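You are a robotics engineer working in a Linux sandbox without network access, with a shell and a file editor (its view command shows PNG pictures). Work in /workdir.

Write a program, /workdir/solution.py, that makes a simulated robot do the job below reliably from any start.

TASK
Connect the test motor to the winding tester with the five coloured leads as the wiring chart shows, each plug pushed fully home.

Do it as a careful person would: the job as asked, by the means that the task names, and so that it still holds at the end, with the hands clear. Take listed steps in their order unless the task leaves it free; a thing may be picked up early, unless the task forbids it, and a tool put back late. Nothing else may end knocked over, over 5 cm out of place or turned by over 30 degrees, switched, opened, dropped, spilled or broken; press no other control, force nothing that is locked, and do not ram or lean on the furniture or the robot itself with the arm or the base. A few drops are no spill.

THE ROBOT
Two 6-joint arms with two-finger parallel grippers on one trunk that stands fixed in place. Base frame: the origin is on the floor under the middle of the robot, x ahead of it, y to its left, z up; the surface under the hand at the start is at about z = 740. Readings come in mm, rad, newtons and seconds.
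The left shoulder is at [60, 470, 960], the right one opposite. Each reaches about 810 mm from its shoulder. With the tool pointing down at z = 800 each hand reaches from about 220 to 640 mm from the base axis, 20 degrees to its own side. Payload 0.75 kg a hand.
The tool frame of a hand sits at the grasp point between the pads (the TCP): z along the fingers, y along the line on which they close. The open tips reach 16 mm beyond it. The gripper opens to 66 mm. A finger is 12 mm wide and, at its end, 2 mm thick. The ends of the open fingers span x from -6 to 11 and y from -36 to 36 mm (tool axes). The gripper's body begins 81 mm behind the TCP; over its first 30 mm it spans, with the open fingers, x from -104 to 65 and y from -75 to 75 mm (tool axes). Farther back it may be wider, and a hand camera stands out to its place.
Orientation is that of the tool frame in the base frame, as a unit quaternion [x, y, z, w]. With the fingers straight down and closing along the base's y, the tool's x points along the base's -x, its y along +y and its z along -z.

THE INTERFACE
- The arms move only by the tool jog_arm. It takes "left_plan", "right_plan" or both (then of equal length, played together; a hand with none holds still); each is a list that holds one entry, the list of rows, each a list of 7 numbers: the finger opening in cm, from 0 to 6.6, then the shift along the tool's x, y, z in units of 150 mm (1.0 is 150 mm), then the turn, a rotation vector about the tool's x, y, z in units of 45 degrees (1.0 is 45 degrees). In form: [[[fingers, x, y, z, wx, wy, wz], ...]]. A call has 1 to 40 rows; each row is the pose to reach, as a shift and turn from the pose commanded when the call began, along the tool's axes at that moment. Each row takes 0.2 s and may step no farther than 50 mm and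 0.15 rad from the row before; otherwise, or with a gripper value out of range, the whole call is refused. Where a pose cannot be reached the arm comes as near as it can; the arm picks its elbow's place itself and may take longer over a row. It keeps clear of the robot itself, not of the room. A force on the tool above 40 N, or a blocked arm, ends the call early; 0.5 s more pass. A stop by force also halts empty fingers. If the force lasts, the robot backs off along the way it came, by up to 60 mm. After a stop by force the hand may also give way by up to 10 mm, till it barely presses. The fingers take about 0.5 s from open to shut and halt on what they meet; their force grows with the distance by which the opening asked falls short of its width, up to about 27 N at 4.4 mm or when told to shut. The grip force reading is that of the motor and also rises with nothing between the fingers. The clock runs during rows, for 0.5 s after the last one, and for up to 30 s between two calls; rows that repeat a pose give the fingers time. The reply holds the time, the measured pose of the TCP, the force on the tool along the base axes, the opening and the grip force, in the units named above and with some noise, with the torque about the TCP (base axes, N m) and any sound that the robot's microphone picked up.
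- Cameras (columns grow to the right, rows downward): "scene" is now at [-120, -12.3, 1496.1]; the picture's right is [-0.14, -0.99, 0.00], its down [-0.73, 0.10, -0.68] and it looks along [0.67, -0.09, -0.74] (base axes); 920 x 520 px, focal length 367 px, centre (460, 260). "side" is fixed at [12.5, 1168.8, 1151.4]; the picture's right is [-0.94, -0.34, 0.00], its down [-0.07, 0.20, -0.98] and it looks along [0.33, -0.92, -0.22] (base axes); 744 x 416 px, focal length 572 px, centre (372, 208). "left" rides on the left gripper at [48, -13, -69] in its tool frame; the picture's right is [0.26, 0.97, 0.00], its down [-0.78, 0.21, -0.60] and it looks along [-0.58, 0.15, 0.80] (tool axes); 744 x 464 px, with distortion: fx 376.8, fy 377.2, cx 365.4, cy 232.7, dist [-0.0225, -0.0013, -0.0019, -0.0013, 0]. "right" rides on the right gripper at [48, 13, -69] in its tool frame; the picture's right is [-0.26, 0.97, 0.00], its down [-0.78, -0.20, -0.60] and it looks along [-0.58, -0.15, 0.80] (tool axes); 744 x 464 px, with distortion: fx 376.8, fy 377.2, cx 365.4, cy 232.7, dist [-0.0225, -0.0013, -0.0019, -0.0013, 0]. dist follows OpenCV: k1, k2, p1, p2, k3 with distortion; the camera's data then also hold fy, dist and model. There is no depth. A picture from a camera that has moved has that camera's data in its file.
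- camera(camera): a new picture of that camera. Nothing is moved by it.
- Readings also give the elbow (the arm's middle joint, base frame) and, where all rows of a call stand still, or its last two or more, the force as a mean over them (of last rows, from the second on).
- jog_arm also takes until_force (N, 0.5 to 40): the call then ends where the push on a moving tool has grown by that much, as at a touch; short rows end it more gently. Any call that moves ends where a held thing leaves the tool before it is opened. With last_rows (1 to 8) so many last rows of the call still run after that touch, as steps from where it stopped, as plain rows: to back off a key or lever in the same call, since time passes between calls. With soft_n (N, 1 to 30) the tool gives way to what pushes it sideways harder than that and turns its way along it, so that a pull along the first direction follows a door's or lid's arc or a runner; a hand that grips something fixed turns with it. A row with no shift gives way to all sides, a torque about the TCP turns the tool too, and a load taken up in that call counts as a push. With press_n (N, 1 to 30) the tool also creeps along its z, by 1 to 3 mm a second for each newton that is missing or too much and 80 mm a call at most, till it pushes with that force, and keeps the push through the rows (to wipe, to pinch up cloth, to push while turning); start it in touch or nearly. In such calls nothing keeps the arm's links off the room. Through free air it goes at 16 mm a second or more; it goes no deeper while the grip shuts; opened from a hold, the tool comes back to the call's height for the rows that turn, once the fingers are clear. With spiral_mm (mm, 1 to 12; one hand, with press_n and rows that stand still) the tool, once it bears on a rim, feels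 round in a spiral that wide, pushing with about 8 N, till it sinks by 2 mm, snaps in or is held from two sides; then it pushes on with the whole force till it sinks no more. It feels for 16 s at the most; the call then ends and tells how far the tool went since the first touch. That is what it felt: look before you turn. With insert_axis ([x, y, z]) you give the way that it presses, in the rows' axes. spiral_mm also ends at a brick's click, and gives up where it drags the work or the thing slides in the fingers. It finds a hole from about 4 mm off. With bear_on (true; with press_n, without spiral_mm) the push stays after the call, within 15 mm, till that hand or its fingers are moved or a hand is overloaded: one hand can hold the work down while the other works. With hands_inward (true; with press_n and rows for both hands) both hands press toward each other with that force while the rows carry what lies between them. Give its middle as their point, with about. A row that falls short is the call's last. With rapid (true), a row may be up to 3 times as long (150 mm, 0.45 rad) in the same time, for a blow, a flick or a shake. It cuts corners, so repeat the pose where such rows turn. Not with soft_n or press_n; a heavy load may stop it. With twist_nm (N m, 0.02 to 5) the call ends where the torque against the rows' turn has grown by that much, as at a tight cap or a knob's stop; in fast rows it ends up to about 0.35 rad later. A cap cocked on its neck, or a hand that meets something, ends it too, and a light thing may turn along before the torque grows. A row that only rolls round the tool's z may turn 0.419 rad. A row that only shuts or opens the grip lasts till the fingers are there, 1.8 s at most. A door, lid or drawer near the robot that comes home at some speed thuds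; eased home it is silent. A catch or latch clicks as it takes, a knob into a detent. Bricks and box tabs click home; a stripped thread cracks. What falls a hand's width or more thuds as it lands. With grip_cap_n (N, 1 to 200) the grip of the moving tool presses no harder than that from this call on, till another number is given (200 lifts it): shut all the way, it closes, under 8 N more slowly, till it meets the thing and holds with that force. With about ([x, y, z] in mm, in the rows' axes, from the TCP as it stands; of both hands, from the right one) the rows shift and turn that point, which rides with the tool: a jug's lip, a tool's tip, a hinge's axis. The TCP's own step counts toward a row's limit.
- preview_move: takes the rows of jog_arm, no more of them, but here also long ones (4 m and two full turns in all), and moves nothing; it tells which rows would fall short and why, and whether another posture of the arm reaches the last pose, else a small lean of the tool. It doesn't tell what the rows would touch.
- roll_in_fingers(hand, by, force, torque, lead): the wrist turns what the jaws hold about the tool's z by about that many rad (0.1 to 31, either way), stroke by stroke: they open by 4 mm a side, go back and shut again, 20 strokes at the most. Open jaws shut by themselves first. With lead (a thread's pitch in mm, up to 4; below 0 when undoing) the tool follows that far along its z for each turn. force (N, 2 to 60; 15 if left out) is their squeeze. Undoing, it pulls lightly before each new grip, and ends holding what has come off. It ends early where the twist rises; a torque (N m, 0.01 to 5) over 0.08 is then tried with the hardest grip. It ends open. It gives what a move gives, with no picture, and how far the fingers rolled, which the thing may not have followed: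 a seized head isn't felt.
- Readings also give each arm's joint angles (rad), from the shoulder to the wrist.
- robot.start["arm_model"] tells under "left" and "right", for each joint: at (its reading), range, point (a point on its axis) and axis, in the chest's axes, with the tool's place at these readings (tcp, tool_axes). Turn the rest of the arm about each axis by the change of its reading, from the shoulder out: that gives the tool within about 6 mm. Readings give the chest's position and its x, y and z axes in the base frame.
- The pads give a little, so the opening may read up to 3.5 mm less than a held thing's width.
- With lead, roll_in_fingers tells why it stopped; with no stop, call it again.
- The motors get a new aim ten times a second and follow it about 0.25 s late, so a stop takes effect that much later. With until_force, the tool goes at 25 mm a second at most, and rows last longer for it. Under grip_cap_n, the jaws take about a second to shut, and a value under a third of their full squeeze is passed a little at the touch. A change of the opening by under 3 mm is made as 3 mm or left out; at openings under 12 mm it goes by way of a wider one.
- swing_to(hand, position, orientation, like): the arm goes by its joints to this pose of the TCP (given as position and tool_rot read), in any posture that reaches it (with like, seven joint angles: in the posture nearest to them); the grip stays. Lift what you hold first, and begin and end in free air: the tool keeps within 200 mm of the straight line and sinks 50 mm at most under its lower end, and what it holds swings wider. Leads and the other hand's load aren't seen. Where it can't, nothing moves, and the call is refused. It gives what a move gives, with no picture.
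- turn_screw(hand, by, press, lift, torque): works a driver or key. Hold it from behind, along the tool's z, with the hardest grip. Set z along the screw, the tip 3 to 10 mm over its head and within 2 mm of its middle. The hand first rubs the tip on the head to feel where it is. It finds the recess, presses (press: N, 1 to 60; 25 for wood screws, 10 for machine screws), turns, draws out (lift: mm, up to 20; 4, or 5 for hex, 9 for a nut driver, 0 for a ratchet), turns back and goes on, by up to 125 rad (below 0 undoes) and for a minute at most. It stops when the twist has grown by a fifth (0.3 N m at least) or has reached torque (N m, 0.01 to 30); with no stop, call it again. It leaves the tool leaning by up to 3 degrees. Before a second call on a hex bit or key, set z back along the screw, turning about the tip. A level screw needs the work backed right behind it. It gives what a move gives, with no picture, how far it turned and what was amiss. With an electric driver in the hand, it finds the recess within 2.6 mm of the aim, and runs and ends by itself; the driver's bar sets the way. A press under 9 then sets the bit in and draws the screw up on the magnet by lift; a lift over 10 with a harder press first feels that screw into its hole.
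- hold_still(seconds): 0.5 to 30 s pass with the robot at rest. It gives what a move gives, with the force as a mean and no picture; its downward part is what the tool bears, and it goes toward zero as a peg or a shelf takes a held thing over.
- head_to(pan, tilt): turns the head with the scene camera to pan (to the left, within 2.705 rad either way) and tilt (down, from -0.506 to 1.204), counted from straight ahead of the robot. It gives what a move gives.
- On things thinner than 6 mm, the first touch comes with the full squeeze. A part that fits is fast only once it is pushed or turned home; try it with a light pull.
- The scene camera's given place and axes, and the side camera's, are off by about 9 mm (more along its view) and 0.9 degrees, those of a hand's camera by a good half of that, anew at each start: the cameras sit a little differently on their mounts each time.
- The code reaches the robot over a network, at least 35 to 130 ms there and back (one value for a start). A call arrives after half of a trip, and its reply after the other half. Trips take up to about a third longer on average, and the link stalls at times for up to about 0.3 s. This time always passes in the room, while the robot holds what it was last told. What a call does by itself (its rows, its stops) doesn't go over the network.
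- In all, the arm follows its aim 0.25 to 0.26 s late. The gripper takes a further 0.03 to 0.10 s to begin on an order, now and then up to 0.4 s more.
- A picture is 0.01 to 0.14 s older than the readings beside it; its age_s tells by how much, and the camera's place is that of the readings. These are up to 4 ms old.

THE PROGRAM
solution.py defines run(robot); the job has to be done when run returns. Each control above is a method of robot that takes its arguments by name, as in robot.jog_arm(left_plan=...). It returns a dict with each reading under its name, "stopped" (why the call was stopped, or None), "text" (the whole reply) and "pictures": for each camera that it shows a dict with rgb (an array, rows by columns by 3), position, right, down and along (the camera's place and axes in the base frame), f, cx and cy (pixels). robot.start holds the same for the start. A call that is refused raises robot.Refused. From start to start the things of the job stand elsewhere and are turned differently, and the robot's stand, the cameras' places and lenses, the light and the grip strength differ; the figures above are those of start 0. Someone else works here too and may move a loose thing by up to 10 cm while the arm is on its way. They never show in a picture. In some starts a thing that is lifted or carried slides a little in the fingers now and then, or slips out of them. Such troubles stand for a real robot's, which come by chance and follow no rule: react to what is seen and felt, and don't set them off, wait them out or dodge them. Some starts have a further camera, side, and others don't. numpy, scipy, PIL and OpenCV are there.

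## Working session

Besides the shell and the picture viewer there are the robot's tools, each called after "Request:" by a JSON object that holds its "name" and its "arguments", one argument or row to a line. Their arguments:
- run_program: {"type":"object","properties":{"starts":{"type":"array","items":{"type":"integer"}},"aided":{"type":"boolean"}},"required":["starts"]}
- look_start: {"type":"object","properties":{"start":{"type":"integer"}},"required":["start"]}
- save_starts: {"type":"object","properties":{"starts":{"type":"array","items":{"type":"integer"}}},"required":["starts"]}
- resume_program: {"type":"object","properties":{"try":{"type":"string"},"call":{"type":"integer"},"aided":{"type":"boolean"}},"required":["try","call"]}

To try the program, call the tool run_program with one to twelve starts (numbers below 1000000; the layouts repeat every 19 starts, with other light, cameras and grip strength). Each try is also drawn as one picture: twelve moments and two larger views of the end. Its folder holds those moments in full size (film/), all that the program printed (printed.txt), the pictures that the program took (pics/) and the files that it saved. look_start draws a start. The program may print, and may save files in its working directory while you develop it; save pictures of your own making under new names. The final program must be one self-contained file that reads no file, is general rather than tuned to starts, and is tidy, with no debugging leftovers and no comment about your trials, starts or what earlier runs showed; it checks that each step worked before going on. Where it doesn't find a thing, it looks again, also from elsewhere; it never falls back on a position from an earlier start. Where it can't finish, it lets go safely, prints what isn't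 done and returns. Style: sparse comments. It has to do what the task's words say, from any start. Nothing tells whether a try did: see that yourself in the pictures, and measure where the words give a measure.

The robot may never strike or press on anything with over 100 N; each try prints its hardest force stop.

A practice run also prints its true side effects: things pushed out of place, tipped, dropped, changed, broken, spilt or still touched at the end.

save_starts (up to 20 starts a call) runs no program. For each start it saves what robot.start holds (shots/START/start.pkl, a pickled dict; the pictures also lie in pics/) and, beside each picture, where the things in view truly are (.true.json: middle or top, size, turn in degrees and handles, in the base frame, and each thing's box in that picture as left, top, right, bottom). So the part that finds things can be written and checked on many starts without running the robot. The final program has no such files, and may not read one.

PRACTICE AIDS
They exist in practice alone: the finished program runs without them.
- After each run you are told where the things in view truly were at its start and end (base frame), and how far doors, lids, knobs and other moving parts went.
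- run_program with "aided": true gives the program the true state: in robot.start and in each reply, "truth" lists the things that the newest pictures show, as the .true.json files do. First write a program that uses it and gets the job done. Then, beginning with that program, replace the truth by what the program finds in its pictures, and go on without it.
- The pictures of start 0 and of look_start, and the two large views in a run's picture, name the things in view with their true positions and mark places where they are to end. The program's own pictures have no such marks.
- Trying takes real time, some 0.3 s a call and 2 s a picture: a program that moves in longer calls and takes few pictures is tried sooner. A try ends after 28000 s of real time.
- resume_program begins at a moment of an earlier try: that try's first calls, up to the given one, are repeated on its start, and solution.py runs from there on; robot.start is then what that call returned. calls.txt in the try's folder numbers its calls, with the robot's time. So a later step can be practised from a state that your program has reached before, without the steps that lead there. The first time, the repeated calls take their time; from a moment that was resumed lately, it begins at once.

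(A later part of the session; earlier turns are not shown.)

Request:
{"name": "run_program", "arguments": {
  "starts": [91,110,129,105,78,87,83,92,88,79,76,93]
}}

```text
start 91: the program ran to its end; ended at 730 s after 698 calls; force stops 0; side effects: none; picture: runs/037_start91/film.png
truly, at the start (base frame, mm): red test lead middle [377.0, 11.0, 743.0]; red plug middle [372.0, 331.0, 747.0], turned 1.0 degrees; red plug middle [382.0, -309.0, 747.0], turned 1.0 degrees; yellow test lead middle [274.0, 71.0, 743.0]; yellow plug middle [257.0, 391.0, 747.0], turned 3.0 degrees; yellow plug middle [291.0, -249.0, 747.0], turned 3.0 degrees; blue test lead middle [388.0, 102.0, 744.0]; blue plug middle [421.0, 418.0, 747.0], turned -5.0 degrees; blue plug middle [364.0, -213.0, 747.0], turned 8.0 degrees; black test lead middle [505.0, 48.0, 743.0]; black plug middle [523.0, 368.0, 747.0], turned -3.0 degrees; black plug middle [487.0, -272.0, 747.0], turned -3.0 degrees; green test lead middle [310.0, -34.0, 743.0]; green plug middle [312.0, 286.0, 747.0], turned 0.0 degrees; green plug middle [308.0, -355.0, 747.0], turned 0.0 degrees; test motor middle [608.0, -149.0, 810.0], turned -87.0 degrees
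truly, at the end (base frame, mm): red test lead middle [380.0, 44.0, 756.0]; red plug middle [539.0, 239.0, 782.0], turned -89.0 degrees; red plug middle [501.0, -114.0, 782.0], turned 93.0 degrees; yellow test lead middle [363.0, 51.0, 757.0]; yellow plug middle [540.0, 199.0, 782.0], turned -88.0 degrees; yellow plug middle [499.0, -74.0, 782.0], turned 93.0 degrees; blue test lead middle [382.0, 1.0, 757.0]; blue plug middle [542.0, 159.0, 782.0], turned -88.0 degrees; blue plug middle [505.0, -194.0, 782.0], turned 93.0 degrees; black test lead middle [386.0, -34.0, 756.0]; black plug middle [543.0, 119.0, 782.0], turned -88.0 degrees; black plug middle [507.0, -234.0, 782.0], turned -88.0 degrees; green test lead middle [366.0, -7.0, 759.0]; green plug middle [544.0, 79.0, 782.0], turned -88.0 degrees; green plug middle [503.0, -154.0, 782.0], turned 93.0 degrees; thumb nut middle [355.0, 500.0, 747.0], turned -90.0 degrees
PTC: the black plug is not held well enough
All ten plugs are home.

start 110: the program ran to its end; ended at 804 s after 745 calls; force stops 0; side effects: none; picture: runs/037_start110/film.png
truly, at the start (base frame, mm): red test lead middle [377.0, 11.0, 743.0]; red plug middle [372.0, 331.0, 747.0], turned 1.0 degrees; red plug middle [382.0, -309.0, 747.0], turned 1.0 degrees; yellow test lead middle [274.0, 71.0, 743.0]; yellow plug middle [257.0, 390.0, 747.0], turned 3.0 degrees; yellow plug middle [291.0, -250.0, 747.0], turned 3.0 degrees; blue test lead middle [388.0, 102.0, 744.0]; blue plug middle [421.0, 418.0, 747.0], turned -5.0 degrees; blue plug middle [364.0, -213.0, 747.0], turned 8.0 degrees; black test lead middle [505.0, 48.0, 743.0]; black plug middle [523.0, 368.0, 747.0], turned -3.0 degrees;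 black plug middle [486.0, -272.0, 747.0], turned -3.0 degrees; green test lead middle [310.0, -34.0, 743.0]; green plug middle [312.0, 286.0, 747.0], turned 0.0 degrees; green plug middle [307.0, -355.0, 747.0], turned 0.0 degrees; test motor middle [608.0, -149.0, 810.0], turned -87.0 degrees
truly, at the end (base frame, mm): red test lead middle [385.0, 34.0, 758.0]; red plug middle [539.0, 239.0, 782.0], turned 92.0 degrees; red plug middle [501.0, -114.0, 782.0], turned 93.0 degrees; yellow test lead middle [364.0, 41.0, 757.0]; yellow plug middle [540.0, 199.0, 782.0], turned -88.0 degrees; yellow plug middle [499.0, -75.0, 782.0], turned 105.0 degrees; blue test lead middle [381.0, -8.0, 756.0]; blue plug middle [542.0, 159.0, 782.0], turned -88.0 degrees; blue plug middle [505.0, -194.0, 782.0], turned 93.0 degrees; black test lead middle [388.0, -26.0, 755.0]; black plug middle [543.0, 119.0, 782.0], turned -88.0 degrees; black plug middle [507.0, -234.0, 782.0], turned 93.0 degrees; green test lead middle [365.0, -11.0, 759.0]; green plug middle [544.0, 79.0, 782.0], turned -89.0 degrees; green plug middle [503.0, -154.0, 782.0], turned 93.0 degrees; thumb nut middle [355.0, 500.0, 747.0], turned -90.0 degrees
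T: the black plug is not held well enough
T: the black plug is not held well enough
All ten plugs are home.

start 129: the program ran to its end; ended at 1299 s after 1160 calls; force stops 0; side effects: none; picture: runs/037_start129/film.png
truly, at the start (base frame, mm): red test lead middle [377.0, 11.0, 743.0]; red plug middle [372.0, 331.0, 747.0], turned 1.0 degrees; red plug middle [382.0, -309.0, 747.0], turned 1.0 degrees; yellow test lead middle [274.0, 71.0, 743.0]; yellow plug middle [257.0, 390.0, 747.0], turned 3.0 degrees; yellow plug middle [291.0, -250.0, 747.0], turned 3.0 degrees; blue test lead middle [388.0, 102.0, 744.0]; blue plug middle [421.0, 418.0, 747.0], turned -5.0 degrees; blue plug middle [364.0, -213.0, 747.0], turned 8.0 degrees; black test lead middle [505.0, 48.0, 743.0]; black plug middle [523.0, 368.0, 747.0], turned -3.0 degrees; black plug middle [486.0, -272.0, 747.0], turned -3.0 degrees; green test lead middle [310.0, -34.0, 743.0]; green plug middle [312.0, 286.0, 747.0], turned 0.0 degrees; green plug middle [307.0, -355.0, 747.0], turned 0.0 degrees; winding tester middle [641.0, 162.0, 802.0], turned -88.0 degrees
truly, at the end (base frame, mm): red test lead middle [384.0, 42.0, 758.0]; red plug middle [539.0, 239.0, 782.0], turned -89.0 degrees; red plug middle [501.0, -114.0, 782.0], turned 93.0 degrees; yellow test lead middle [369.0, 53.0, 756.0]; yellow plug middle [541.0, 199.0, 782.0], turned -88.0 degrees; yellow plug middle [499.0, -75.0, 782.0], turned 93.0 degrees; blue test lead middle [381.0, -7.0, 755.0]; blue plug middle [542.0, 159.0, 782.0], turned -88.0 degrees; blue plug middle [505.0, -194.0, 782.0], turned 93.0 degrees; black test lead middle [381.0, -37.0, 755.0]; black plug middle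 [543.0, 119.0, 782.0], turned -88.0 degrees; black plug middle [507.0, -234.0, 782.0], turned 93.0 degrees; green test lead middle [362.0, -25.0, 757.0]; green plug middle [544.0, 79.0, 782.0], turned -88.0 degrees; green plug middle [503.0, -154.0, 782.0], turned 93.0 degrees; thumb nut middle [355.0, 500.0, 747.0], turned -90.0 degrees
PTC: the black plug is not where it was
PTC: the black plug cannot be found
V: the yellow plug is out of its socket
V: the yellow plug is not in the fingers
All ten plugs are home.

start 105: the program ran to its end; ended at 1022 s after 948 calls; force stops 0; side effects: none; picture: runs/037_start105/film.png
truly, at the start (base frame, mm): red test lead middle [468.0, 85.0, 743.0]; red plug middle [508.0, 401.0, 747.0], turned -10.0 degrees; red plug middle [457.0, -235.0, 747.0], turned 0.0 degrees; yellow test lead middle [292.0, -60.0, 744.0]; yellow plug middle [372.0, 246.0, 748.0], turned -25.0 degrees; yellow plug middle [283.0, -379.0, 747.0], turned 1.0 degrees; blue test lead middle [352.0, 62.0, 743.0]; blue plug middle [342.0, 382.0, 747.0], turned 2.0 degrees; blue plug middle [362.0, -258.0, 747.0], turned 2.0 degrees; black test lead middle [498.0, -41.0, 744.0]; black plug middle [467.0, 276.0, 747.0], turned 2.0 degrees; black plug middle [535.0, -360.0, 747.0], turned 6.0 degrees; green test lead middle [284.0, 66.0, 743.0]; green plug middle [263.0, 382.0, 747.0], turned 2.0 degrees; green plug middle [306.0, -251.0, 747.0], turned 5.0 degrees; winding tester middle [629.0, 126.0, 802.0], turned -96.0 degrees
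truly, at the end (base frame, mm): red test lead middle [418.0, 57.0, 756.0]; red plug middle [539.0, 217.0, 782.0], turned -96.0 degrees; red plug middle [543.0, -144.0, 782.0], turned 86.0 degrees; yellow test lead middle [391.0, 8.0, 755.0]; yellow plug middle [535.0, 177.0, 782.0], turned -96.0 degrees; yellow plug middle [545.0, -105.0, 782.0], turned 87.0 degrees; blue test lead middle [389.0, -43.0, 761.0]; blue plug middle [530.0, 137.0, 782.0], turned -96.0 degrees; blue plug middle [538.0, -224.0, 782.0], turned 86.0 degrees; black test lead middle [408.0, -70.0, 756.0]; black plug middle [526.0, 98.0, 782.0], turned -97.0 degrees; black plug middle [536.0, -264.0, 782.0], turned 87.0 degrees; green test lead middle [373.0, -64.0, 758.0]; green plug middle [521.0, 58.0, 782.0], turned -96.0 degrees; green plug middle [541.0, -184.0, 782.0], turned 87.0 degrees; thumb nut middle [355.0, 500.0, 747.0], turned -90.0 degrees
PE: the green plug is out of its socket
PE: the green plug is not held well enough
T: something kept the fingers from the black plug
All ten plugs are home.

start 78: the program ran to its end; ended at 743 s after 688 calls; force stops 0; side effects: none; picture: runs/037_start78/film.png
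truly, at the start (base frame, mm): red test lead middle [362.0, 147.0, 743.0]; red plug middle [343.0, 467.0, 747.0], turned 3.0 degrees; red plug middle [382.0, -173.0, 747.0], turned 3.0 degrees; yellow test lead middle [257.0, -1.0, 743.0]; yellow plug middle [257.0, 320.0, 747.0], turned 0.0 degrees; yellow plug middle [257.0, -321.0, 747.0], turned 0.0 degrees; blue test lead middle [437.0, 100.0, 743.0]; blue plug middle [429.0, 420.0, 747.0], turned 1.0 degrees; blue plug middle [445.0, -220.0, 747.0], turned 1.0 degrees; black test lead middle [483.0, 5.0, 743.0]; black plug middle [500.0, 325.0, 747.0], turned -3.0 degrees; black plug middle [466.0, -315.0, 747.0], turned -3.0 degrees; green test lead middle [317.0, 110.0, 743.0]; green plug middle [306.0, 430.0, 747.0], turned 2.0 degrees; green plug middle [329.0, -210.0, 747.0], turned 2.0 degrees; test motor middle [629.0, -144.0, 810.0], turned -97.0 degrees
truly, at the end (base frame, mm): red test lead middle [380.0, 82.0, 757.0]; red plug middle [531.0, 255.0, 782.0], turned -85.0 degrees; red plug middle [530.0, -92.0, 782.0], turned 83.0 degrees; yellow test lead middle [376.0, 76.0, 757.0]; yellow plug middle [534.0, 215.0, 782.0], turned -85.0 degrees; yellow plug middle [535.0, -52.0, 782.0], turned 83.0 degrees; blue test lead middle [393.0, 30.0, 760.0]; blue plug middle [538.0, 176.0, 782.0], turned -85.0 degrees; blue plug middle [520.0, -171.0, 782.0], turned -97.0 degrees; black test lead middle [395.0, -18.0, 754.0]; black plug middle [541.0, 136.0, 782.0], turned -85.0 degrees; black plug middle [515.0, -211.0, 782.0], turned 83.0 degrees; green test lead middle [381.0, 26.0, 760.0]; green plug middle [545.0, 96.0, 782.0], turned -85.0 degrees; green plug middle [525.0, -131.0, 782.0],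 turned -166.0 degrees; thumb nut middle [355.0, 550.0, 747.0], turned -90.0 degrees
All ten plugs are home.

start 87: the program ran to its end; ended at 778 s after 758 calls; force stops 0; side effects: none; picture: runs/037_start87/film.png
truly, at the start (base frame, mm): red test lead middle [378.0, 31.0, 743.0]; red plug middle [367.0, 352.0, 747.0], turned 2.0 degrees; red plug middle [389.0, -289.0, 747.0], turned 2.0 degrees; yellow test lead middle [346.0, -89.0, 743.0]; yellow plug middle [301.0, 229.0, 747.0], turned 8.0 degrees; yellow plug middle [391.0, -406.0, 747.0], turned 8.0 degrees; blue test lead middle [440.0, -33.0, 743.0]; blue plug middle [437.0, 287.0, 747.0], turned 0.0 degrees; blue plug middle [442.0, -353.0, 747.0], turned 0.0 degrees; black test lead middle [479.0, -75.0, 743.0]; black plug middle [474.0, 245.0, 747.0], turned 1.0 degrees; black plug middle [484.0, -396.0, 747.0], turned 1.0 degrees; green test lead middle [296.0, 8.0, 743.0]; green plug middle [264.0, 326.0, 747.0], turned 6.0 degrees; green plug middle [327.0, -311.0, 747.0], turned 6.0 degrees; winding tester middle [618.0, 86.0, 802.0], turned -87.0 degrees
truly, at the end (base frame, mm): red test lead middle [365.0, -9.0, 757.0]; red plug middle [515.0, 161.0, 782.0], turned -87.0 degrees; red plug middle [512.0, -196.0, 782.0], turned 84.0 degrees; yellow test lead middle [357.0, -15.0, 758.0]; yellow plug middle [517.0, 121.0, 782.0], turned -87.0 degrees; yellow plug middle [517.0, -156.0, 782.0], turned 84.0 degrees; blue test lead middle [372.0, -82.0, 759.0]; blue plug middle [519.0, 81.0, 782.0], turned -87.0 degrees; blue plug middle [503.0, -275.0, 782.0], turned 84.0 degrees; black test lead middle [375.0, -144.0, 755.0]; black plug middle [521.0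, 41.0, 782.0], turned -87.0 degrees; black plug middle [499.0, -315.0, 782.0], turned 84.0 degrees; green test lead middle [357.0, -84.0, 759.0]; green plug middle [523.0, 1.0, 782.0], turned -87.0 degrees; green plug middle [508.0, -235.0, 782.0], turned 84.0 degrees; thumb nut middle [355.0, 450.0, 747.0], turned -90.0 degrees
All ten plugs are home.

start 83: the program ran to its end; ended at 832 s after 773 calls; force stops 0; side effects: none; picture: runs/037_start83/film.png
truly, at the start (base frame, mm): red test lead middle [362.0, 48.0, 743.0]; red plug middle [412.0, 364.0, 747.0], turned -9.0 degrees; red plug middle [311.0, -269.0, 747.0], turned -9.0 degrees; yellow test lead middle [279.0, -112.0, 743.0]; yellow plug middle [270.0, 202.0, 747.0], turned 6.0 degrees; yellow plug middle [284.0, -428.0, 747.0], turned -12.0 degrees; blue test lead middle [419.0, -49.0, 743.0]; blue plug middle [430.0, 271.0, 747.0], turned -2.0 degrees; blue plug middle [408.0, -370.0, 747.0], turned -2.0 degrees; black test lead middle [468.0, 7.0, 743.0]; black plug middle [475.0, 328.0, 747.0], turned -1.0 degrees; black plug middle [462.0, -313.0, 747.0], turned -1.0 degrees; green test lead middle [291.0, -9.0, 744.0]; green plug middle [294.0, 307.0, 747.0], turned -1.0 degrees; green plug middle [259.0, -320.0, 747.0], turned -9.0 degrees; winding tester middle [619.0, 129.0, 802.0], turned -87.0 degrees
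truly, at the end (base frame, mm): red test lead middle [365.0, 22.0, 756.0]; red plug middle [515.0, 205.0, 782.0], turned -87.0 degrees; red plug middle [508.0, -153.0, 782.0], turned 85.0 degrees; yellow test lead middle [356.0, 12.0, 758.0]; yellow plug middle [517.0, 164.0, 782.0], turned -87.0 degrees; yellow plug middle [511.0, -114.0, 782.0], turned 85.0 degrees; blue test lead middle [378.0, -67.0, 756.0]; blue plug middle [519.0, 125.0, 782.0], turned -87.0 degrees; blue plug middle [501.0, -233.0, 782.0], turned 85.0 degrees; black test lead middle [374.0, -90.0, 757.0]; black plug middle [521.0, 85.0, 782.0], turned -87.0 degrees; black plug middle [497.0, -273.0, 782.0], turned 86.0 degrees; green test lead middle [359.0, -32.0, 757.0]; green plug middle [523.0, 45.0, 782.0], turned -87.0 degrees; green plug middle [504.0, -193.0, 782.0], turned 85.0 degrees; thumb nut middle [355.0, 450.0, 747.0], turned -90.0 degrees
PTC: the black plug is not held well enough
PTC: the black plug is not held well enough
All ten plugs are home.

start 92: the program ran to its end; ended at 758 s after 715 calls; force stops 0; side effects: none; picture: runs/037_start92/film.png
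truly, at the start (base frame, mm): red test lead middle [459.0, -30.0, 743.0]; red plug middle [471.0, 291.0, 747.0], turned -1.0 degrees; red plug middle [456.0, -351.0, 747.0], turned 2.0 degrees; yellow test lead middle [279.0, -81.0, 743.0]; yellow plug middle [278.0, 240.0, 747.0], turned 0.0 degrees; yellow plug middle [279.0, -401.0, 747.0], turned 0.0 degrees; blue test lead middle [484.0, -113.0, 743.0]; blue plug middle [446.0, 206.0, 747.0], turned 6.0 degrees; blue plug middle [525.0, -430.0, 747.0], turned 7.0 degrees; black test lead middle [491.0, -123.0, 745.0]; black plug middle [490.0, 181.0, 747.0], turned 22.0 degrees; black plug middle [480.0, -431.0, 747.0], turned 13.0 degrees; green test lead middle [340.0, -105.0, 743.0]; green plug middle [321.0, 215.0, 747.0], turned 4.0 degrees; green plug middle [360.0, -425.0, 747.0], turned 4.0 degrees; winding tester middle [621.0, 10.0, 802.0], turned -84.0 degrees
truly, at the end (base frame, mm): red test lead middle [372.0, -46.0, 756.0]; red plug middle [514.0, 80.0, 782.0], turned -84.0 degrees; red plug middle [529.0, -214.0, 782.0], turned 90.0 degrees; yellow test lead middle [363.0, -98.0, 758.0]; yellow plug middle [518.0, 40.0, 782.0], turned -84.0 degrees; yellow plug middle [529.0, -174.0, 782.0], turned 90.0 degrees; blue test lead middle [382.0, -129.0, 757.0]; blue plug middle [522.0, 1.0, 782.0], turned -85.0 degrees; blue plug middle [529.0, -294.0, 782.0], turned 90.0 degrees; black test lead middle [386.0, -148.0, 756.0]; black plug middle [526.0, -39.0, 782.0], turned -85.0 degrees; black plug middle [529.0, -334.0, 782.0], turned 90.0 degrees; green test lead middle [374.0, -127.0, 759.0]; green plug middle [530.0, -79.0, 782.0], turned -85.0 degrees; green plug middle [529.0, -254.0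, 782.0], turned 90.0 degrees; thumb nut middle [355.0, 400.0, 747.0], turned -90.0 degrees
All ten plugs are home.

start 88: the program ran to its end; ended at 839 s after 778 calls; force stops 0; side effects: none; picture: runs/037_start88/film.png
truly, at the start (base frame, mm): red test lead middle [398.0, -108.0, 743.0]; red plug middle [367.0, 210.0, 747.0], turned 18.0 degrees; red plug middle [399.0, -429.0, 747.0], turned 1.0 degrees; yellow test lead middle [355.0, 20.0, 743.0]; yellow plug middle [415.0, 334.0, 747.0], turned -10.0 degrees; yellow plug middle [303.0, -296.0, 747.0], turned -9.0 degrees; blue test lead middle [374.0, 34.0, 744.0]; blue plug middle [309.0, 346.0, 747.0], turned 10.0 degrees; blue plug middle [430.0, -281.0, 747.0], turned 12.0 degrees; black test lead middle [486.0, -2.0, 743.0]; black plug middle [503.0, 318.0, 747.0], turned -3.0 degrees; black plug middle [469.0, -322.0, 747.0], turned -3.0 degrees; green test lead middle [342.0, 11.0, 744.0]; green plug middle [373.0, 322.0, 747.0], turned -17.0 degrees; green plug middle [361.0, -306.0, 747.0], turned -1.0 degrees; winding tester middle [613.0, 101.0, 802.0], turned -80.0 degrees
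truly, at the end (base frame, mm): red test lead middle [377.0, -26.0, 756.0]; red plug middle [502.0, 163.0, 782.0], turned -80.0 degrees; red plug middle [519.0, -127.0, 782.0], turned 85.0 degrees; yellow test lead middle [352.0, 13.0, 757.0]; yellow plug middle [509.0, 123.0, 782.0], turned -80.0 degrees; yellow plug middle [524.0, -87.0, 782.0], turned 84.0 degrees; blue test lead middle [366.0, -24.0, 756.0]; blue plug middle [515.0, 84.0, 782.0], turned -80.0 degrees; blue plug middle [512.0, -207.0, 782.0], turned 84.0 degrees; black test lead middle [380.0, -51.0, 761.0]; black plug middle [522.0, 44.0, 782.0], turned -80.0 degrees; black plug middle [508.0, -246.0, 782.0], turned -96.0 degrees; green test lead middle [366.0, -40.0, 759.0]; green plug middle [529.0, 5.0, 782.0], turned -80.0 degrees; green plug middle [516.0, -167.0, 782.0], turned 84.0 degrees; thumb nut middle [355.0, 450.0, 747.0], turned -90.0 degrees
L3: the blue plug is not held well enough
W: the blue plug is not held well enough
All ten plugs are home.

start 79: the program ran to its end; ended at 773 s after 718 calls; force stops 0; side effects: none; picture: runs/037_start79/film.png
truly, at the start (base frame, mm): red test lead middle [381.0, 121.0, 743.0]; red plug middle [402.0, 441.0, 747.0], turned -4.0 degrees; red plug middle [360.0, -199.0, 747.0], turned -4.0 degrees; yellow test lead middle [289.0, 95.0, 743.0]; yellow plug middle [302.0, 415.0, 747.0], turned -2.0 degrees; yellow plug middle [275.0, -225.0, 747.0], turned -2.0 degrees; blue test lead middle [411.0, 3.0, 743.0]; blue plug middle [408.0, 324.0, 747.0], turned 0.0 degrees; blue plug middle [413.0, -317.0, 747.0], turned 0.0 degrees; black test lead middle [474.0, 45.0, 743.0]; black plug middle [465.0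, 365.0, 747.0], turned 2.0 degrees; black plug middle [484.0, -276.0, 747.0], turned 2.0 degrees; green test lead middle [310.0, 13.0, 743.0]; green plug middle [340.0, 332.0, 747.0], turned -5.0 degrees; green plug middle [280.0, -306.0, 747.0], turned -5.0 degrees; test motor middle [595.0, -103.0, 810.0], turned -89.0 degrees
truly, at the end (base frame, mm): red test lead middle [376.0, 118.0, 755.0]; red plug middle [530.0, 312.0, 782.0], turned -98.0 degrees; red plug middle [489.0, -66.0, 782.0], turned 91.0 degrees; yellow test lead middle [353.0, 122.0, 756.0]; yellow plug middle [525.0, 273.0, 782.0], turned -98.0 degrees; yellow plug middle [488.0, -26.0, 782.0], turned 91.0 degrees; blue test lead middle [390.0, 20.0, 754.0]; blue plug middle [519.0, 233.0, 782.0], turned -98.0 degrees; blue plug middle [491.0, -146.0, 782.0], turned 91.0 degrees; black test lead middle [404.0, 38.0, 750.0]; black plug middle [518.0, 191.0, 776.0], turned -109.0 degrees; black plug middle [492.0, -186.0, 782.0], turned 91.0 degrees; green test lead middle [355.0, 70.0, 755.0]; green plug middle [509.0, 154.0, 782.0], turned -98.0 degrees; green plug middle [490.0, -106.0, 782.0], turned 91.0 degrees; thumb nut middle [355.0, 550.0, 747.0], turned -90.0 degrees
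U: the arm was stopped
L2: the arm was stopped
L2: the arm was stopped
All ten plugs are home.

start 76: the program ran to its end; ended at 692 s after 654 calls; force stops 0; side effects: none; picture: runs/037_start76/film.png
truly, at the start (base frame, mm): red test lead middle [371.0, -21.0, 743.0]; red plug middle [370.0, 300.0, 747.0], turned 0.0 degrees; red plug middle [373.0, -341.0, 747.0], turned 0.0 degrees; yellow test lead middle [284.0, -42.0, 743.0]; yellow plug middle [303.0, 278.0, 747.0], turned -4.0 degrees; yellow plug middle [264.0, -362.0, 747.0], turned -4.0 degrees; blue test lead middle [429.0, -3.0, 743.0]; blue plug middle [443.0, 317.0, 747.0], turned -2.0 degrees; blue plug middle [416.0, -323.0, 747.0], turned -2.0 degrees; black test lead middle [489.0, -63.0, 743.0]; black plug middle [477.0, 257.0, 747.0], turned 2.0 degrees; black plug middle [500.0, -384.0, 747.0], turned 2.0 degrees; green test lead middle [329.0, 46.0, 743.0]; green plug middle [329.0, 367.0, 747.0], turned 0.0 degrees; green plug middle [328.0, -274.0, 747.0], turned 0.0 degrees; test motor middle [636.0, -187.0, 810.0], turned -95.0 degrees
truly, at the end (base frame, mm): red test lead middle [383.0, 18.0, 756.0]; red plug middle [519.0, 220.0, 782.0], turned -84.0 degrees; red plug middle [536.0, -138.0, 782.0], turned 85.0 degrees; yellow test lead middle [378.0, 11.0, 758.0]; yellow plug middle [523.0, 180.0, 782.0], turned -84.0 degrees; yellow plug middle [539.0, -98.0, 782.0], turned 85.0 degrees; blue test lead middle [385.0, -38.0, 757.0]; blue plug middle [527.0, 140.0, 782.0], turned -84.0 degrees; blue plug middle [529.0, -218.0, 782.0], turned 85.0 degrees; black test lead middle [385.0, -52.0, 756.0]; black plug middle [532.0, 100.0, 782.0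], turned -84.0 degrees; black plug middle [525.0, -258.0, 782.0], turned 85.0 degrees; green test lead middle [379.0, -22.0, 758.0]; green plug middle [536.0, 61.0, 782.0], turned -84.0 degrees; green plug middle [532.0, -178.0, 782.0], turned 85.0 degrees; thumb nut middle [355.0, 500.0, 747.0], turned -90.0 degrees
All ten plugs are home.

start 93: the program ran to its end; ended at 787 s after 728 calls; force stops 0; side effects: none; picture: runs/037_start93/film.png
truly, at the start (base frame, mm): red test lead middle [327.0, 69.0, 743.0]; red plug middle [294.0, 386.0, 747.0], turned 6.0 degrees; red plug middle [366.0, -247.0, 747.0], turned 8.0 degrees; yellow test lead middle [268.0, -22.0, 743.0]; yellow plug middle [277.0, 299.0, 747.0], turned -2.0 degrees; yellow plug middle [260.0, -342.0, 747.0], turned -2.0 degrees; blue test lead middle [432.0, 51.0, 743.0]; blue plug middle [447.0, 369.0, 747.0], turned -16.0 degrees; blue plug middle [439.0, -270.0, 747.0], turned -1.0 degrees; black test lead middle [478.0, -67.0, 743.0]; black plug middle [458.0, 241.0, 747.0], turned 19.0 degrees; black plug middle [460.0, -381.0, 747.0], turned 1.0 degrees; green test lead middle [323.0, 15.0, 744.0]; green plug middle [353.0, 332.0, 747.0], turned 1.0 degrees; green plug middle [310.0, -304.0, 747.0], turned -5.0 degrees; test motor middle [599.0, -172.0, 810.0], turned -89.0 degrees
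truly, at the end (base frame, mm): red test lead middle [351.0, 45.0, 756.0]; red plug middle [502.0, 228.0, 782.0], turned -84.0 degrees; red plug middle [494.0, -134.0, 782.0], turned 91.0 degrees; yellow test lead middle [344.0, 22.0, 758.0]; yellow plug middle [506.0, 188.0, 782.0], turned -84.0 degrees; yellow plug middle [494.0, -94.0, 782.0], turned 91.0 degrees; blue test lead middle [368.0, -23.0, 757.0]; blue plug middle [511.0, 149.0, 782.0], turned -84.0 degrees; blue plug middle [495.0, -214.0, 782.0], turned 93.0 degrees; black test lead middle [373.0, -84.0, 754.0]; black plug middle [515.0, 109.0, 782.0], turned -84.0 degrees; black plug middle [496.0, -254.0, 782.0], turned 91.0 degrees; green test lead middle [358.0, -8.0, 759.0]; green plug middle [519.0, 69.0, 782.0], turned -84.0 degrees; green plug middle [494.0, -174.0, 782.0], turned 91.0 degrees; thumb nut middle [355.0, 500.0, 747.0], turned -90.0 degrees
T: the black plug is not where it was
W: the blue plug is not held well enough
All ten plugs are home.
```

```bash
cd /workdir && cat > dev/ins.sh <<'E'
awk -v lo=$2 -v hi=$3 '$1>=lo && $1<=hi' /workdir/runs/$1/notes.txt | cut -c1-110 | awk '/ feel /{f=$0; next} / press /{p=$5" lag "$7" "substr($0,index($0,"[")); next} / aim /{print $1, $4, substr($0,index($0,"["),index($0,"]")-index($0,"[")+1), "| F", p, "|", substr(f, index(f,"[")); p=""; next} / down | sight /{next} {print}'
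E
grep " check black\| job black" runs/037_start79/notes.txt; sh dev/ins.sh 037_start79 40 110 | head -40; python dev/brief.py 037 | grep -v SNAP | grep "|" | cut -c1-200
```

```text
26 l job black T set()
29 l job black T set()
97 l check black 0.36/44 out -0.82 tint 0.78
98 r job black PTC set()
429 r job black PTC set()
432 r job black PTC set()
489 r check black 0.83/101 out 0.15 tint 0.86
696 l job black T set()
698 l check black 0.19/23 out -0.28 tint 0.75
707 r job black PTC set()
709 r check black 0.80/98 out 0.05 tint 0.88
52 l crept [ 0.8  1.3 -5.9] yaw 0.20
60 l hoist 0
62 l view 0.81/220 panel [521. 229. 772.] -6
64 1.00/67 [-22.5 -12.5  39.9] | F  | [ 7.5 -0.7  0.2] [27.  1. -2.] gap 12.6
66 1.00/37 [-16.5  -2.6  -1.9] | F  | [ 1.6 -0.5  0.2] [30.  5. -3.] gap 12.6
66 l bias [0. 0. 0.]
68 1.00/91 [-6.6 -2.4  0.7] | F  | [ 1.4 -0.5  1.2] [30.  5. -3.] gap 12.6
70 1.00/99 [-4.1 -1.5 -0.9] | F  | [ 1.4 -0.5  1.3] [31.  5. -3.] gap 12.6
72 1.00/119 [-0.7 -0.2  0.9] | F  | [ 1.5 -0.5  1.4] [32.  5. -3.] gap 12.6
74 1.00/123 [ 1.2 -0.2  0.4] | F 0.00 lag 10.76 [-3.  2.  2.] | [ 1.3 -0.6  1.7] [30.  5. -3.] gap 12.6
76 1.00/124 [ 2.4 -0.9  0. ] | F 0.00 lag 11.58 [-2.  2.  3.] | [ 1.2 -0.5  1.7] [30.  5. -3.] gap 12.6
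78 0.99/131 [ 3.6 -0.8 -0.7] | F 0.00 lag 11.99 [-2.  2.  1.] | [ 1.2 -0.5  1.7] [30.  5. -3.] gap 12.6
80 0.99/148 [ 9.7  2.4 -2.6] | F 3.00 lag 16.28 [-1.  0.  1.] | [ 0.9 -0.4  2.6] [30.  6. -3.] gap 12.6
82 0.99/154 [11.6  2.6 -4. ] | F 5.00 lag 20.61 [-8.  2.  3.] | [ 0.4 -0.3  2.7] [31.  6. -3.] gap 12.6
84 0.98/164 [13.6  2.8 -4.4] | F 7.00 lag 23.66 [-10.   2.   4.] | [-0.5 -0.4  2.7] [30.  6. -3.] gap 12.6
86 0.96/164 [15.8  3.2 -4.1] | F 9.00 lag 25.97 [-11.   2.   3.] | [-1.3 -0.4  2.8] [33.  6. -4.] gap 12.6
88 0.95/156 [17.4  1.8 -4.8] | F 11.00 lag 31.50 [-11.   2.   1.] | [-1.9 -0.6  2.8] [35.  6. -4.] gap 12.6
90 0.94/146 [22.5  0.8 -5.9] | F 13.00 lag 35.30 [-14.   2.   3.] | [ 1.8 -1.4  2.6] [15.  5. -3.] gap 12.6
92 0.94/146 [22.2  0.8 -6.6] | F 13.00 lag 36.60 [-13.   1.   2.] | [ 1.1 -1.4  2.6] [15.  5. -3.] gap 12.6
97 l view 0.84/264 panel [520. 230. 770.] -6
97 l check black 0.36/44 out -0.82 tint 0.78
98 r job black PTC set()
102 r size {None: 2}
103 l job blue L3 set()
105 l size {None: 2}
106 l job blue L3 set()
108 l ground [14.5 22. ] False False
147 r green>PE |11 out5.00(0.08/12 0.00) <214 r trouble the green plug is out of its socket>
225 r green>PE room[9.5 22.]C shift@227 |5 bias[-0. -0. 0.2] |13 bias[0. 0.5 -3.4] |13 bias[0. 0. -2.] <339 r trouble the green plug is not held well enough>
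```

```bash
cd /workdir; ls; ls dev; wc -l src/*; cat src/j_insert.py
```

```text
build.py
dev
mont.py
pics
runs
shots
solution.py
src
start0
view
a1.py
a2.py
a3.py
a4.py
am.py
b1.py
b2.py
base.py
brief.py
c1.py
c2.py
c3.py
c4.py
c5.py
c6.py
cal0.pkl
chartcheck.py
e1.py
e10.py
e2.py
e29.py
e29b.py
e3.py
e30.py
e31.py
e32.py
e33.py
e4.py
e5.py
e6.py
e7.py
e8.py
e9.py
ed.py
f1.py
firsts.pkl
g1.py
g2.py
g3.py
g4.py
g5.py
g6.py
gr.py
h1.pkl
h1.py
h2.pkl
h2.py
h3.py
ins.sh
k1.py
k2.py
k3.py
k4.py
k5.py
k6.py
k7.py
lib.py
log.py
p0.txt
p1.py
p1.txt
p2.py
p_tow.py
plan1.py
plan2.py
plan3.py
plan4.py
plugfits.pkl
res.py
s1.py
s2.pkl
s2.py
s3.py
s4.pkl
s4.py
show.py
sol_027.py
sol_028.py
src_023
src_026
src_028
src_029
src_032
src_034
src_035
src_037
t1.py
t2.py
t3.py
t4.py
t5.py
t6.py
t7.py
tools.py
v.py
v1.py
v2.py
v3.py
x1.py
x_again.py
z1.py
z2.py
z3.py
   96 src/a_geom.py
   46 src/b_kin.py
  113 src/c_arm.py
   96 src/d_edges.py
   51 src/e_hand.py
  138 src/f_plug.py
  101 src/g_panel.py
  142 src/h_plan.py
  412 src/i_work.py
  171 src/j_insert.py
  190 src/z_run.py
 1556 total
SEATED = 1.7
MAX_LAG = 77.0
ROCKING = [(0, 0), (0, 1), (0, -1), (0, 1), (0, -1), (0, 0)]


class Insertion:
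    """Brings the plug in a hand into a socket, by the hand's camera."""

    def __init__(self, hand, colour, name):
        self.hand, self.arm, self.colour, self.name = hand, hand.arm, colour, name
        self.offset = hand.panel.socket(name)
        self.bias, self.felt, self.tip = np.zeros(3), np.zeros(3), np.array([-35.0, 0, 120])
        self.blind, self.snapped, self.out = 0, False, PIN

    def look(self, slack=3):
        hand = self.hand
        shot = hand.eye.look()
        if not hand.feel(self.colour, shot, slipped=False) and self.tip[0] < -3:
            raise Trouble(f"the {self.colour} plug sits badly in the fingers")
        fit = hand.panel.track(shot, self.panel, 6 if self.blind else slack, hand.in_hand())
        self.blind = 0 if fit.share > 0.35 else self.blind + 1
        if not self.blind:
            self.panel = shot.pose @ fit.pose
        self.tip = apply(inv(self.panel @ self.offset) @ self.arm.pose @ hand.held, [PIN, 0, 0])
        note(hand, "aim", fit=fit, tip=self.tip, panel=self.panel, name=self.name)  #dev

    def goal(self, tip, rise=0.0):
        return self.hand.aimed(self.panel @ self.offset @ frame(self.bias), self.roll, tip, rise)

    def approach(self):
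        shot = self.hand.view_panel(self.name)
        self.panel, self.roll = self.hand.panel.pose, self.hand.choose_roll(self.name)
        self.hand.feel(self.colour, shot)
        for tip, rise in ((-20, 45), (-11, 0)):
            self.hand.check_grip(self.colour)
            self.hand.go(self.goal(tip, rise))
            self.look(6)

    def align(self):
        """Creep up to the socket till the tip is on its axis."""
        for k in range(12):
            self.hand.check_grip(self.colour)
            self.hand.go(self.goal(-10 if self.tip[0] > -3 else -6.5 if self.tip[0] < -8 else min(self.tip[0] + 3.2, -1.5)), pace=10)
            self.look()
            if self.blind > 3:
                raise Trouble(f"socket {self.name} cannot be seen")
            if not self.blind and self.tip[0] > -4.5 and self.off_axis(self.bias) < 1 + 0.08 * k:
                return

    def off_axis(self, bias):
        return np.linalg.norm((self.tip - bias)[1:])

    def wound(self, tip, force, rock):
        """The joint aim for that depth and tilt, wound up to push along the axis with that force."""
        arm, axis = self.arm, self.panel[:3, 0]
        pin = self.panel @ self.offset @ turn([self.roll, 0, 0]) @ frame([8, 0, 0])
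        q = arm.kin.solve(pin @ turn(np.radians([*rock, 0])) @ inv(pin) @ self.goal(tip), arm.q)[0]
        pose, J = arm.kin.jacobian(q)
        way = np.linalg.lstsq(J, np.r_[axis, 0, 0, 0], rcond=None)[0] * (1 if force >= 0 else -1)
        rest = q + arm.sag + (arm.band[1] - arm.sag) * np.tanh(8 * way / np.abs(way).max())
        strain = J.T @ np.r_[axis, np.cross(pose[:3, :3] @ self.hand.held[:3, 3], axis)] / STIFFNESS
        while force > 0 and np.linalg.norm(arm.kin.pose(rest + force * strain)[:3, 3] - arm.pose[:3, 3]) > MAX_LAG:
            force -= 0.2
        return rest + force * strain

    def press(self, tip, force, rock=0.0):
        """Push, rocking the plug by that many degrees so that it does not bind."""
        arm = self.arm
        corners = [arm.aim] + [self.wound(tip, force, (a * rock, b * rock)) for a, b in (ROCKING if rock else [(0, 0)])]
        done = arm.send([q for a, b in zip(corners, corners[1:]) for q in arm.steps(a, b, 14) + [b]])
        self.snapped |= "snap" in (arm.reply.get("heard") or "")
        note(self.hand, "press", force=float(force), lag=np.linalg.norm(arm.kin.pose(arm.aim)[:3, 3] - arm.pose[:3, 3]))  #dev
        self.look()
        return done

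    def sight_error(self):
        """A tip on the panel's face can seem to lie deeper or short of it only by an error along the line of sight."""
        ray = unit(self.tip - (inv(self.panel @ self.offset) @ self.arm.pose @ self.hand.eye.mount)[:3, 3])
        return ray * [0, 1, 1] * np.clip(0.7 * self.tip[0] / max(ray[0], 0.25), -3.5, 3.5)

    def enter(self):
        """Push gently; True once the pin is in the hole."""
        force, depth = 0.0, self.tip[0]
        while depth < 3 and force < 7 and self.press(depth + 1.8, force, float(force > 2)):
            if self.tip[0] < depth + 0.6:
                force, self.felt = force + 1.5, self.sight_error()
            if self.tip[0] < 1 and min(self.off_axis(self.bias), self.off_axis(self.felt)) > 2.8:
                return False
            depth = max(depth, self.tip[0])
        return depth >= 3

    def drive(self):
        """Push harder and harder; True once the plug is home."""
        force, seated = 3.0, 0
        for k in range(14):
            depth = self.tip[0]
            done = self.press(depth + (4 if depth < 9 else 2), force, 0 if self.snapped else min(1.5 + 0.2 * k, 3))
            self.out = PIN + self.hand.panel.kind["seat"] - self.tip[0]
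            if self.out < -5 or self.out > 6 and (FIRM.pose @ self.hand.held)[0, 3] < -7:
                break
            seated = seated + 1 if self.out < SEATED + self.snapped else 0
            if seated > 1 or seated and self.snapped and (self.out < 0.7 or not done):
                return True
            force = min(force + (2 if self.tip[0] < depth + 3 or force < 7 else 0), 22)
        return False

    def relax(self, unloaded):
        self.panel = unloaded
        self.arm.move(self.goal(self.tip[0]), pace=15, free=False)

    def withdraw(self):
        for force in (0, -3, -6, -9, -12):
            if self.tip[0] > 1:
                self.press(self.tip[0] - 4, force - 0.1, 1.5)
        self.hand.go(self.goal(-10), pace=8)

    def release(self):
        hand = self.hand
        self.arm.grip(24.0)
        clear = [self.goal(self.tip[0] - 3, 25), self.goal(self.tip[0] - 23, 60)]
        hand.held, hand.panel.plugged[self.colour] = None, self.name
        hand.lying.pop(self.colour, None)
        hand.go(*clear, pace=15)

    def seat(self):
        """Push the plug home and let go of it, or else draw it back; True if it is left in the socket."""
        unloaded = self.panel
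        try:
            stays = self.enter() and self.drive() or self.snapped
            self.relax(unloaded)
            if not stays:
                self.withdraw()
                return False
        except Trouble:
            if self.tip[0] < 3:
                raise
            self.relax(unloaded)
        self.release()
        return True

    def insert(self):
        self.approach()
        for lift in (0, None, None, -2, 2):
            self.bias = self.felt if lift is None else apply(turn([self.roll, 0, 0]), [0, 0, lift])
            note(self.hand, "bias", bias=self.bias)  #dev
            self.align()
            if self.seat():
                return
            self.look(6)
        raise Trouble(f"the {self.colour} plug did not go into {self.name}")

    def push_again(self):
        """Take hold of a plug that stands out of its socket, and push it home."""
        hand, out, self.snapped = self.hand, self.out, False
        self.roll, self.panel, self.tip[0] = hand.choose_roll(self.name), hand.panel.pose, PIN - out
        self.arm.opening = 32.0
        for rise in (60, 25, 8, 0):
            hand.go(self.goal(self.tip[0], rise), pace=20)
            shot = hand.eye.look()
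            fit = hand.panel.track(shot, self.panel, 6)
            if fit.share > 0.35:
                self.panel = shot.pose @ fit.pose
        self.arm.grip(0.0)
        hand.held = inv(self.arm.pose) @ self.panel @ self.offset @ turn([self.roll, 0, 0]) @ frame([-out, 0, 0])
        unloaded = self.panel
        try:
            hand.feel(self.colour, hand.eye.look())
            self.drive()
        finally:
            self.relax(unloaded)
            self.release()
```

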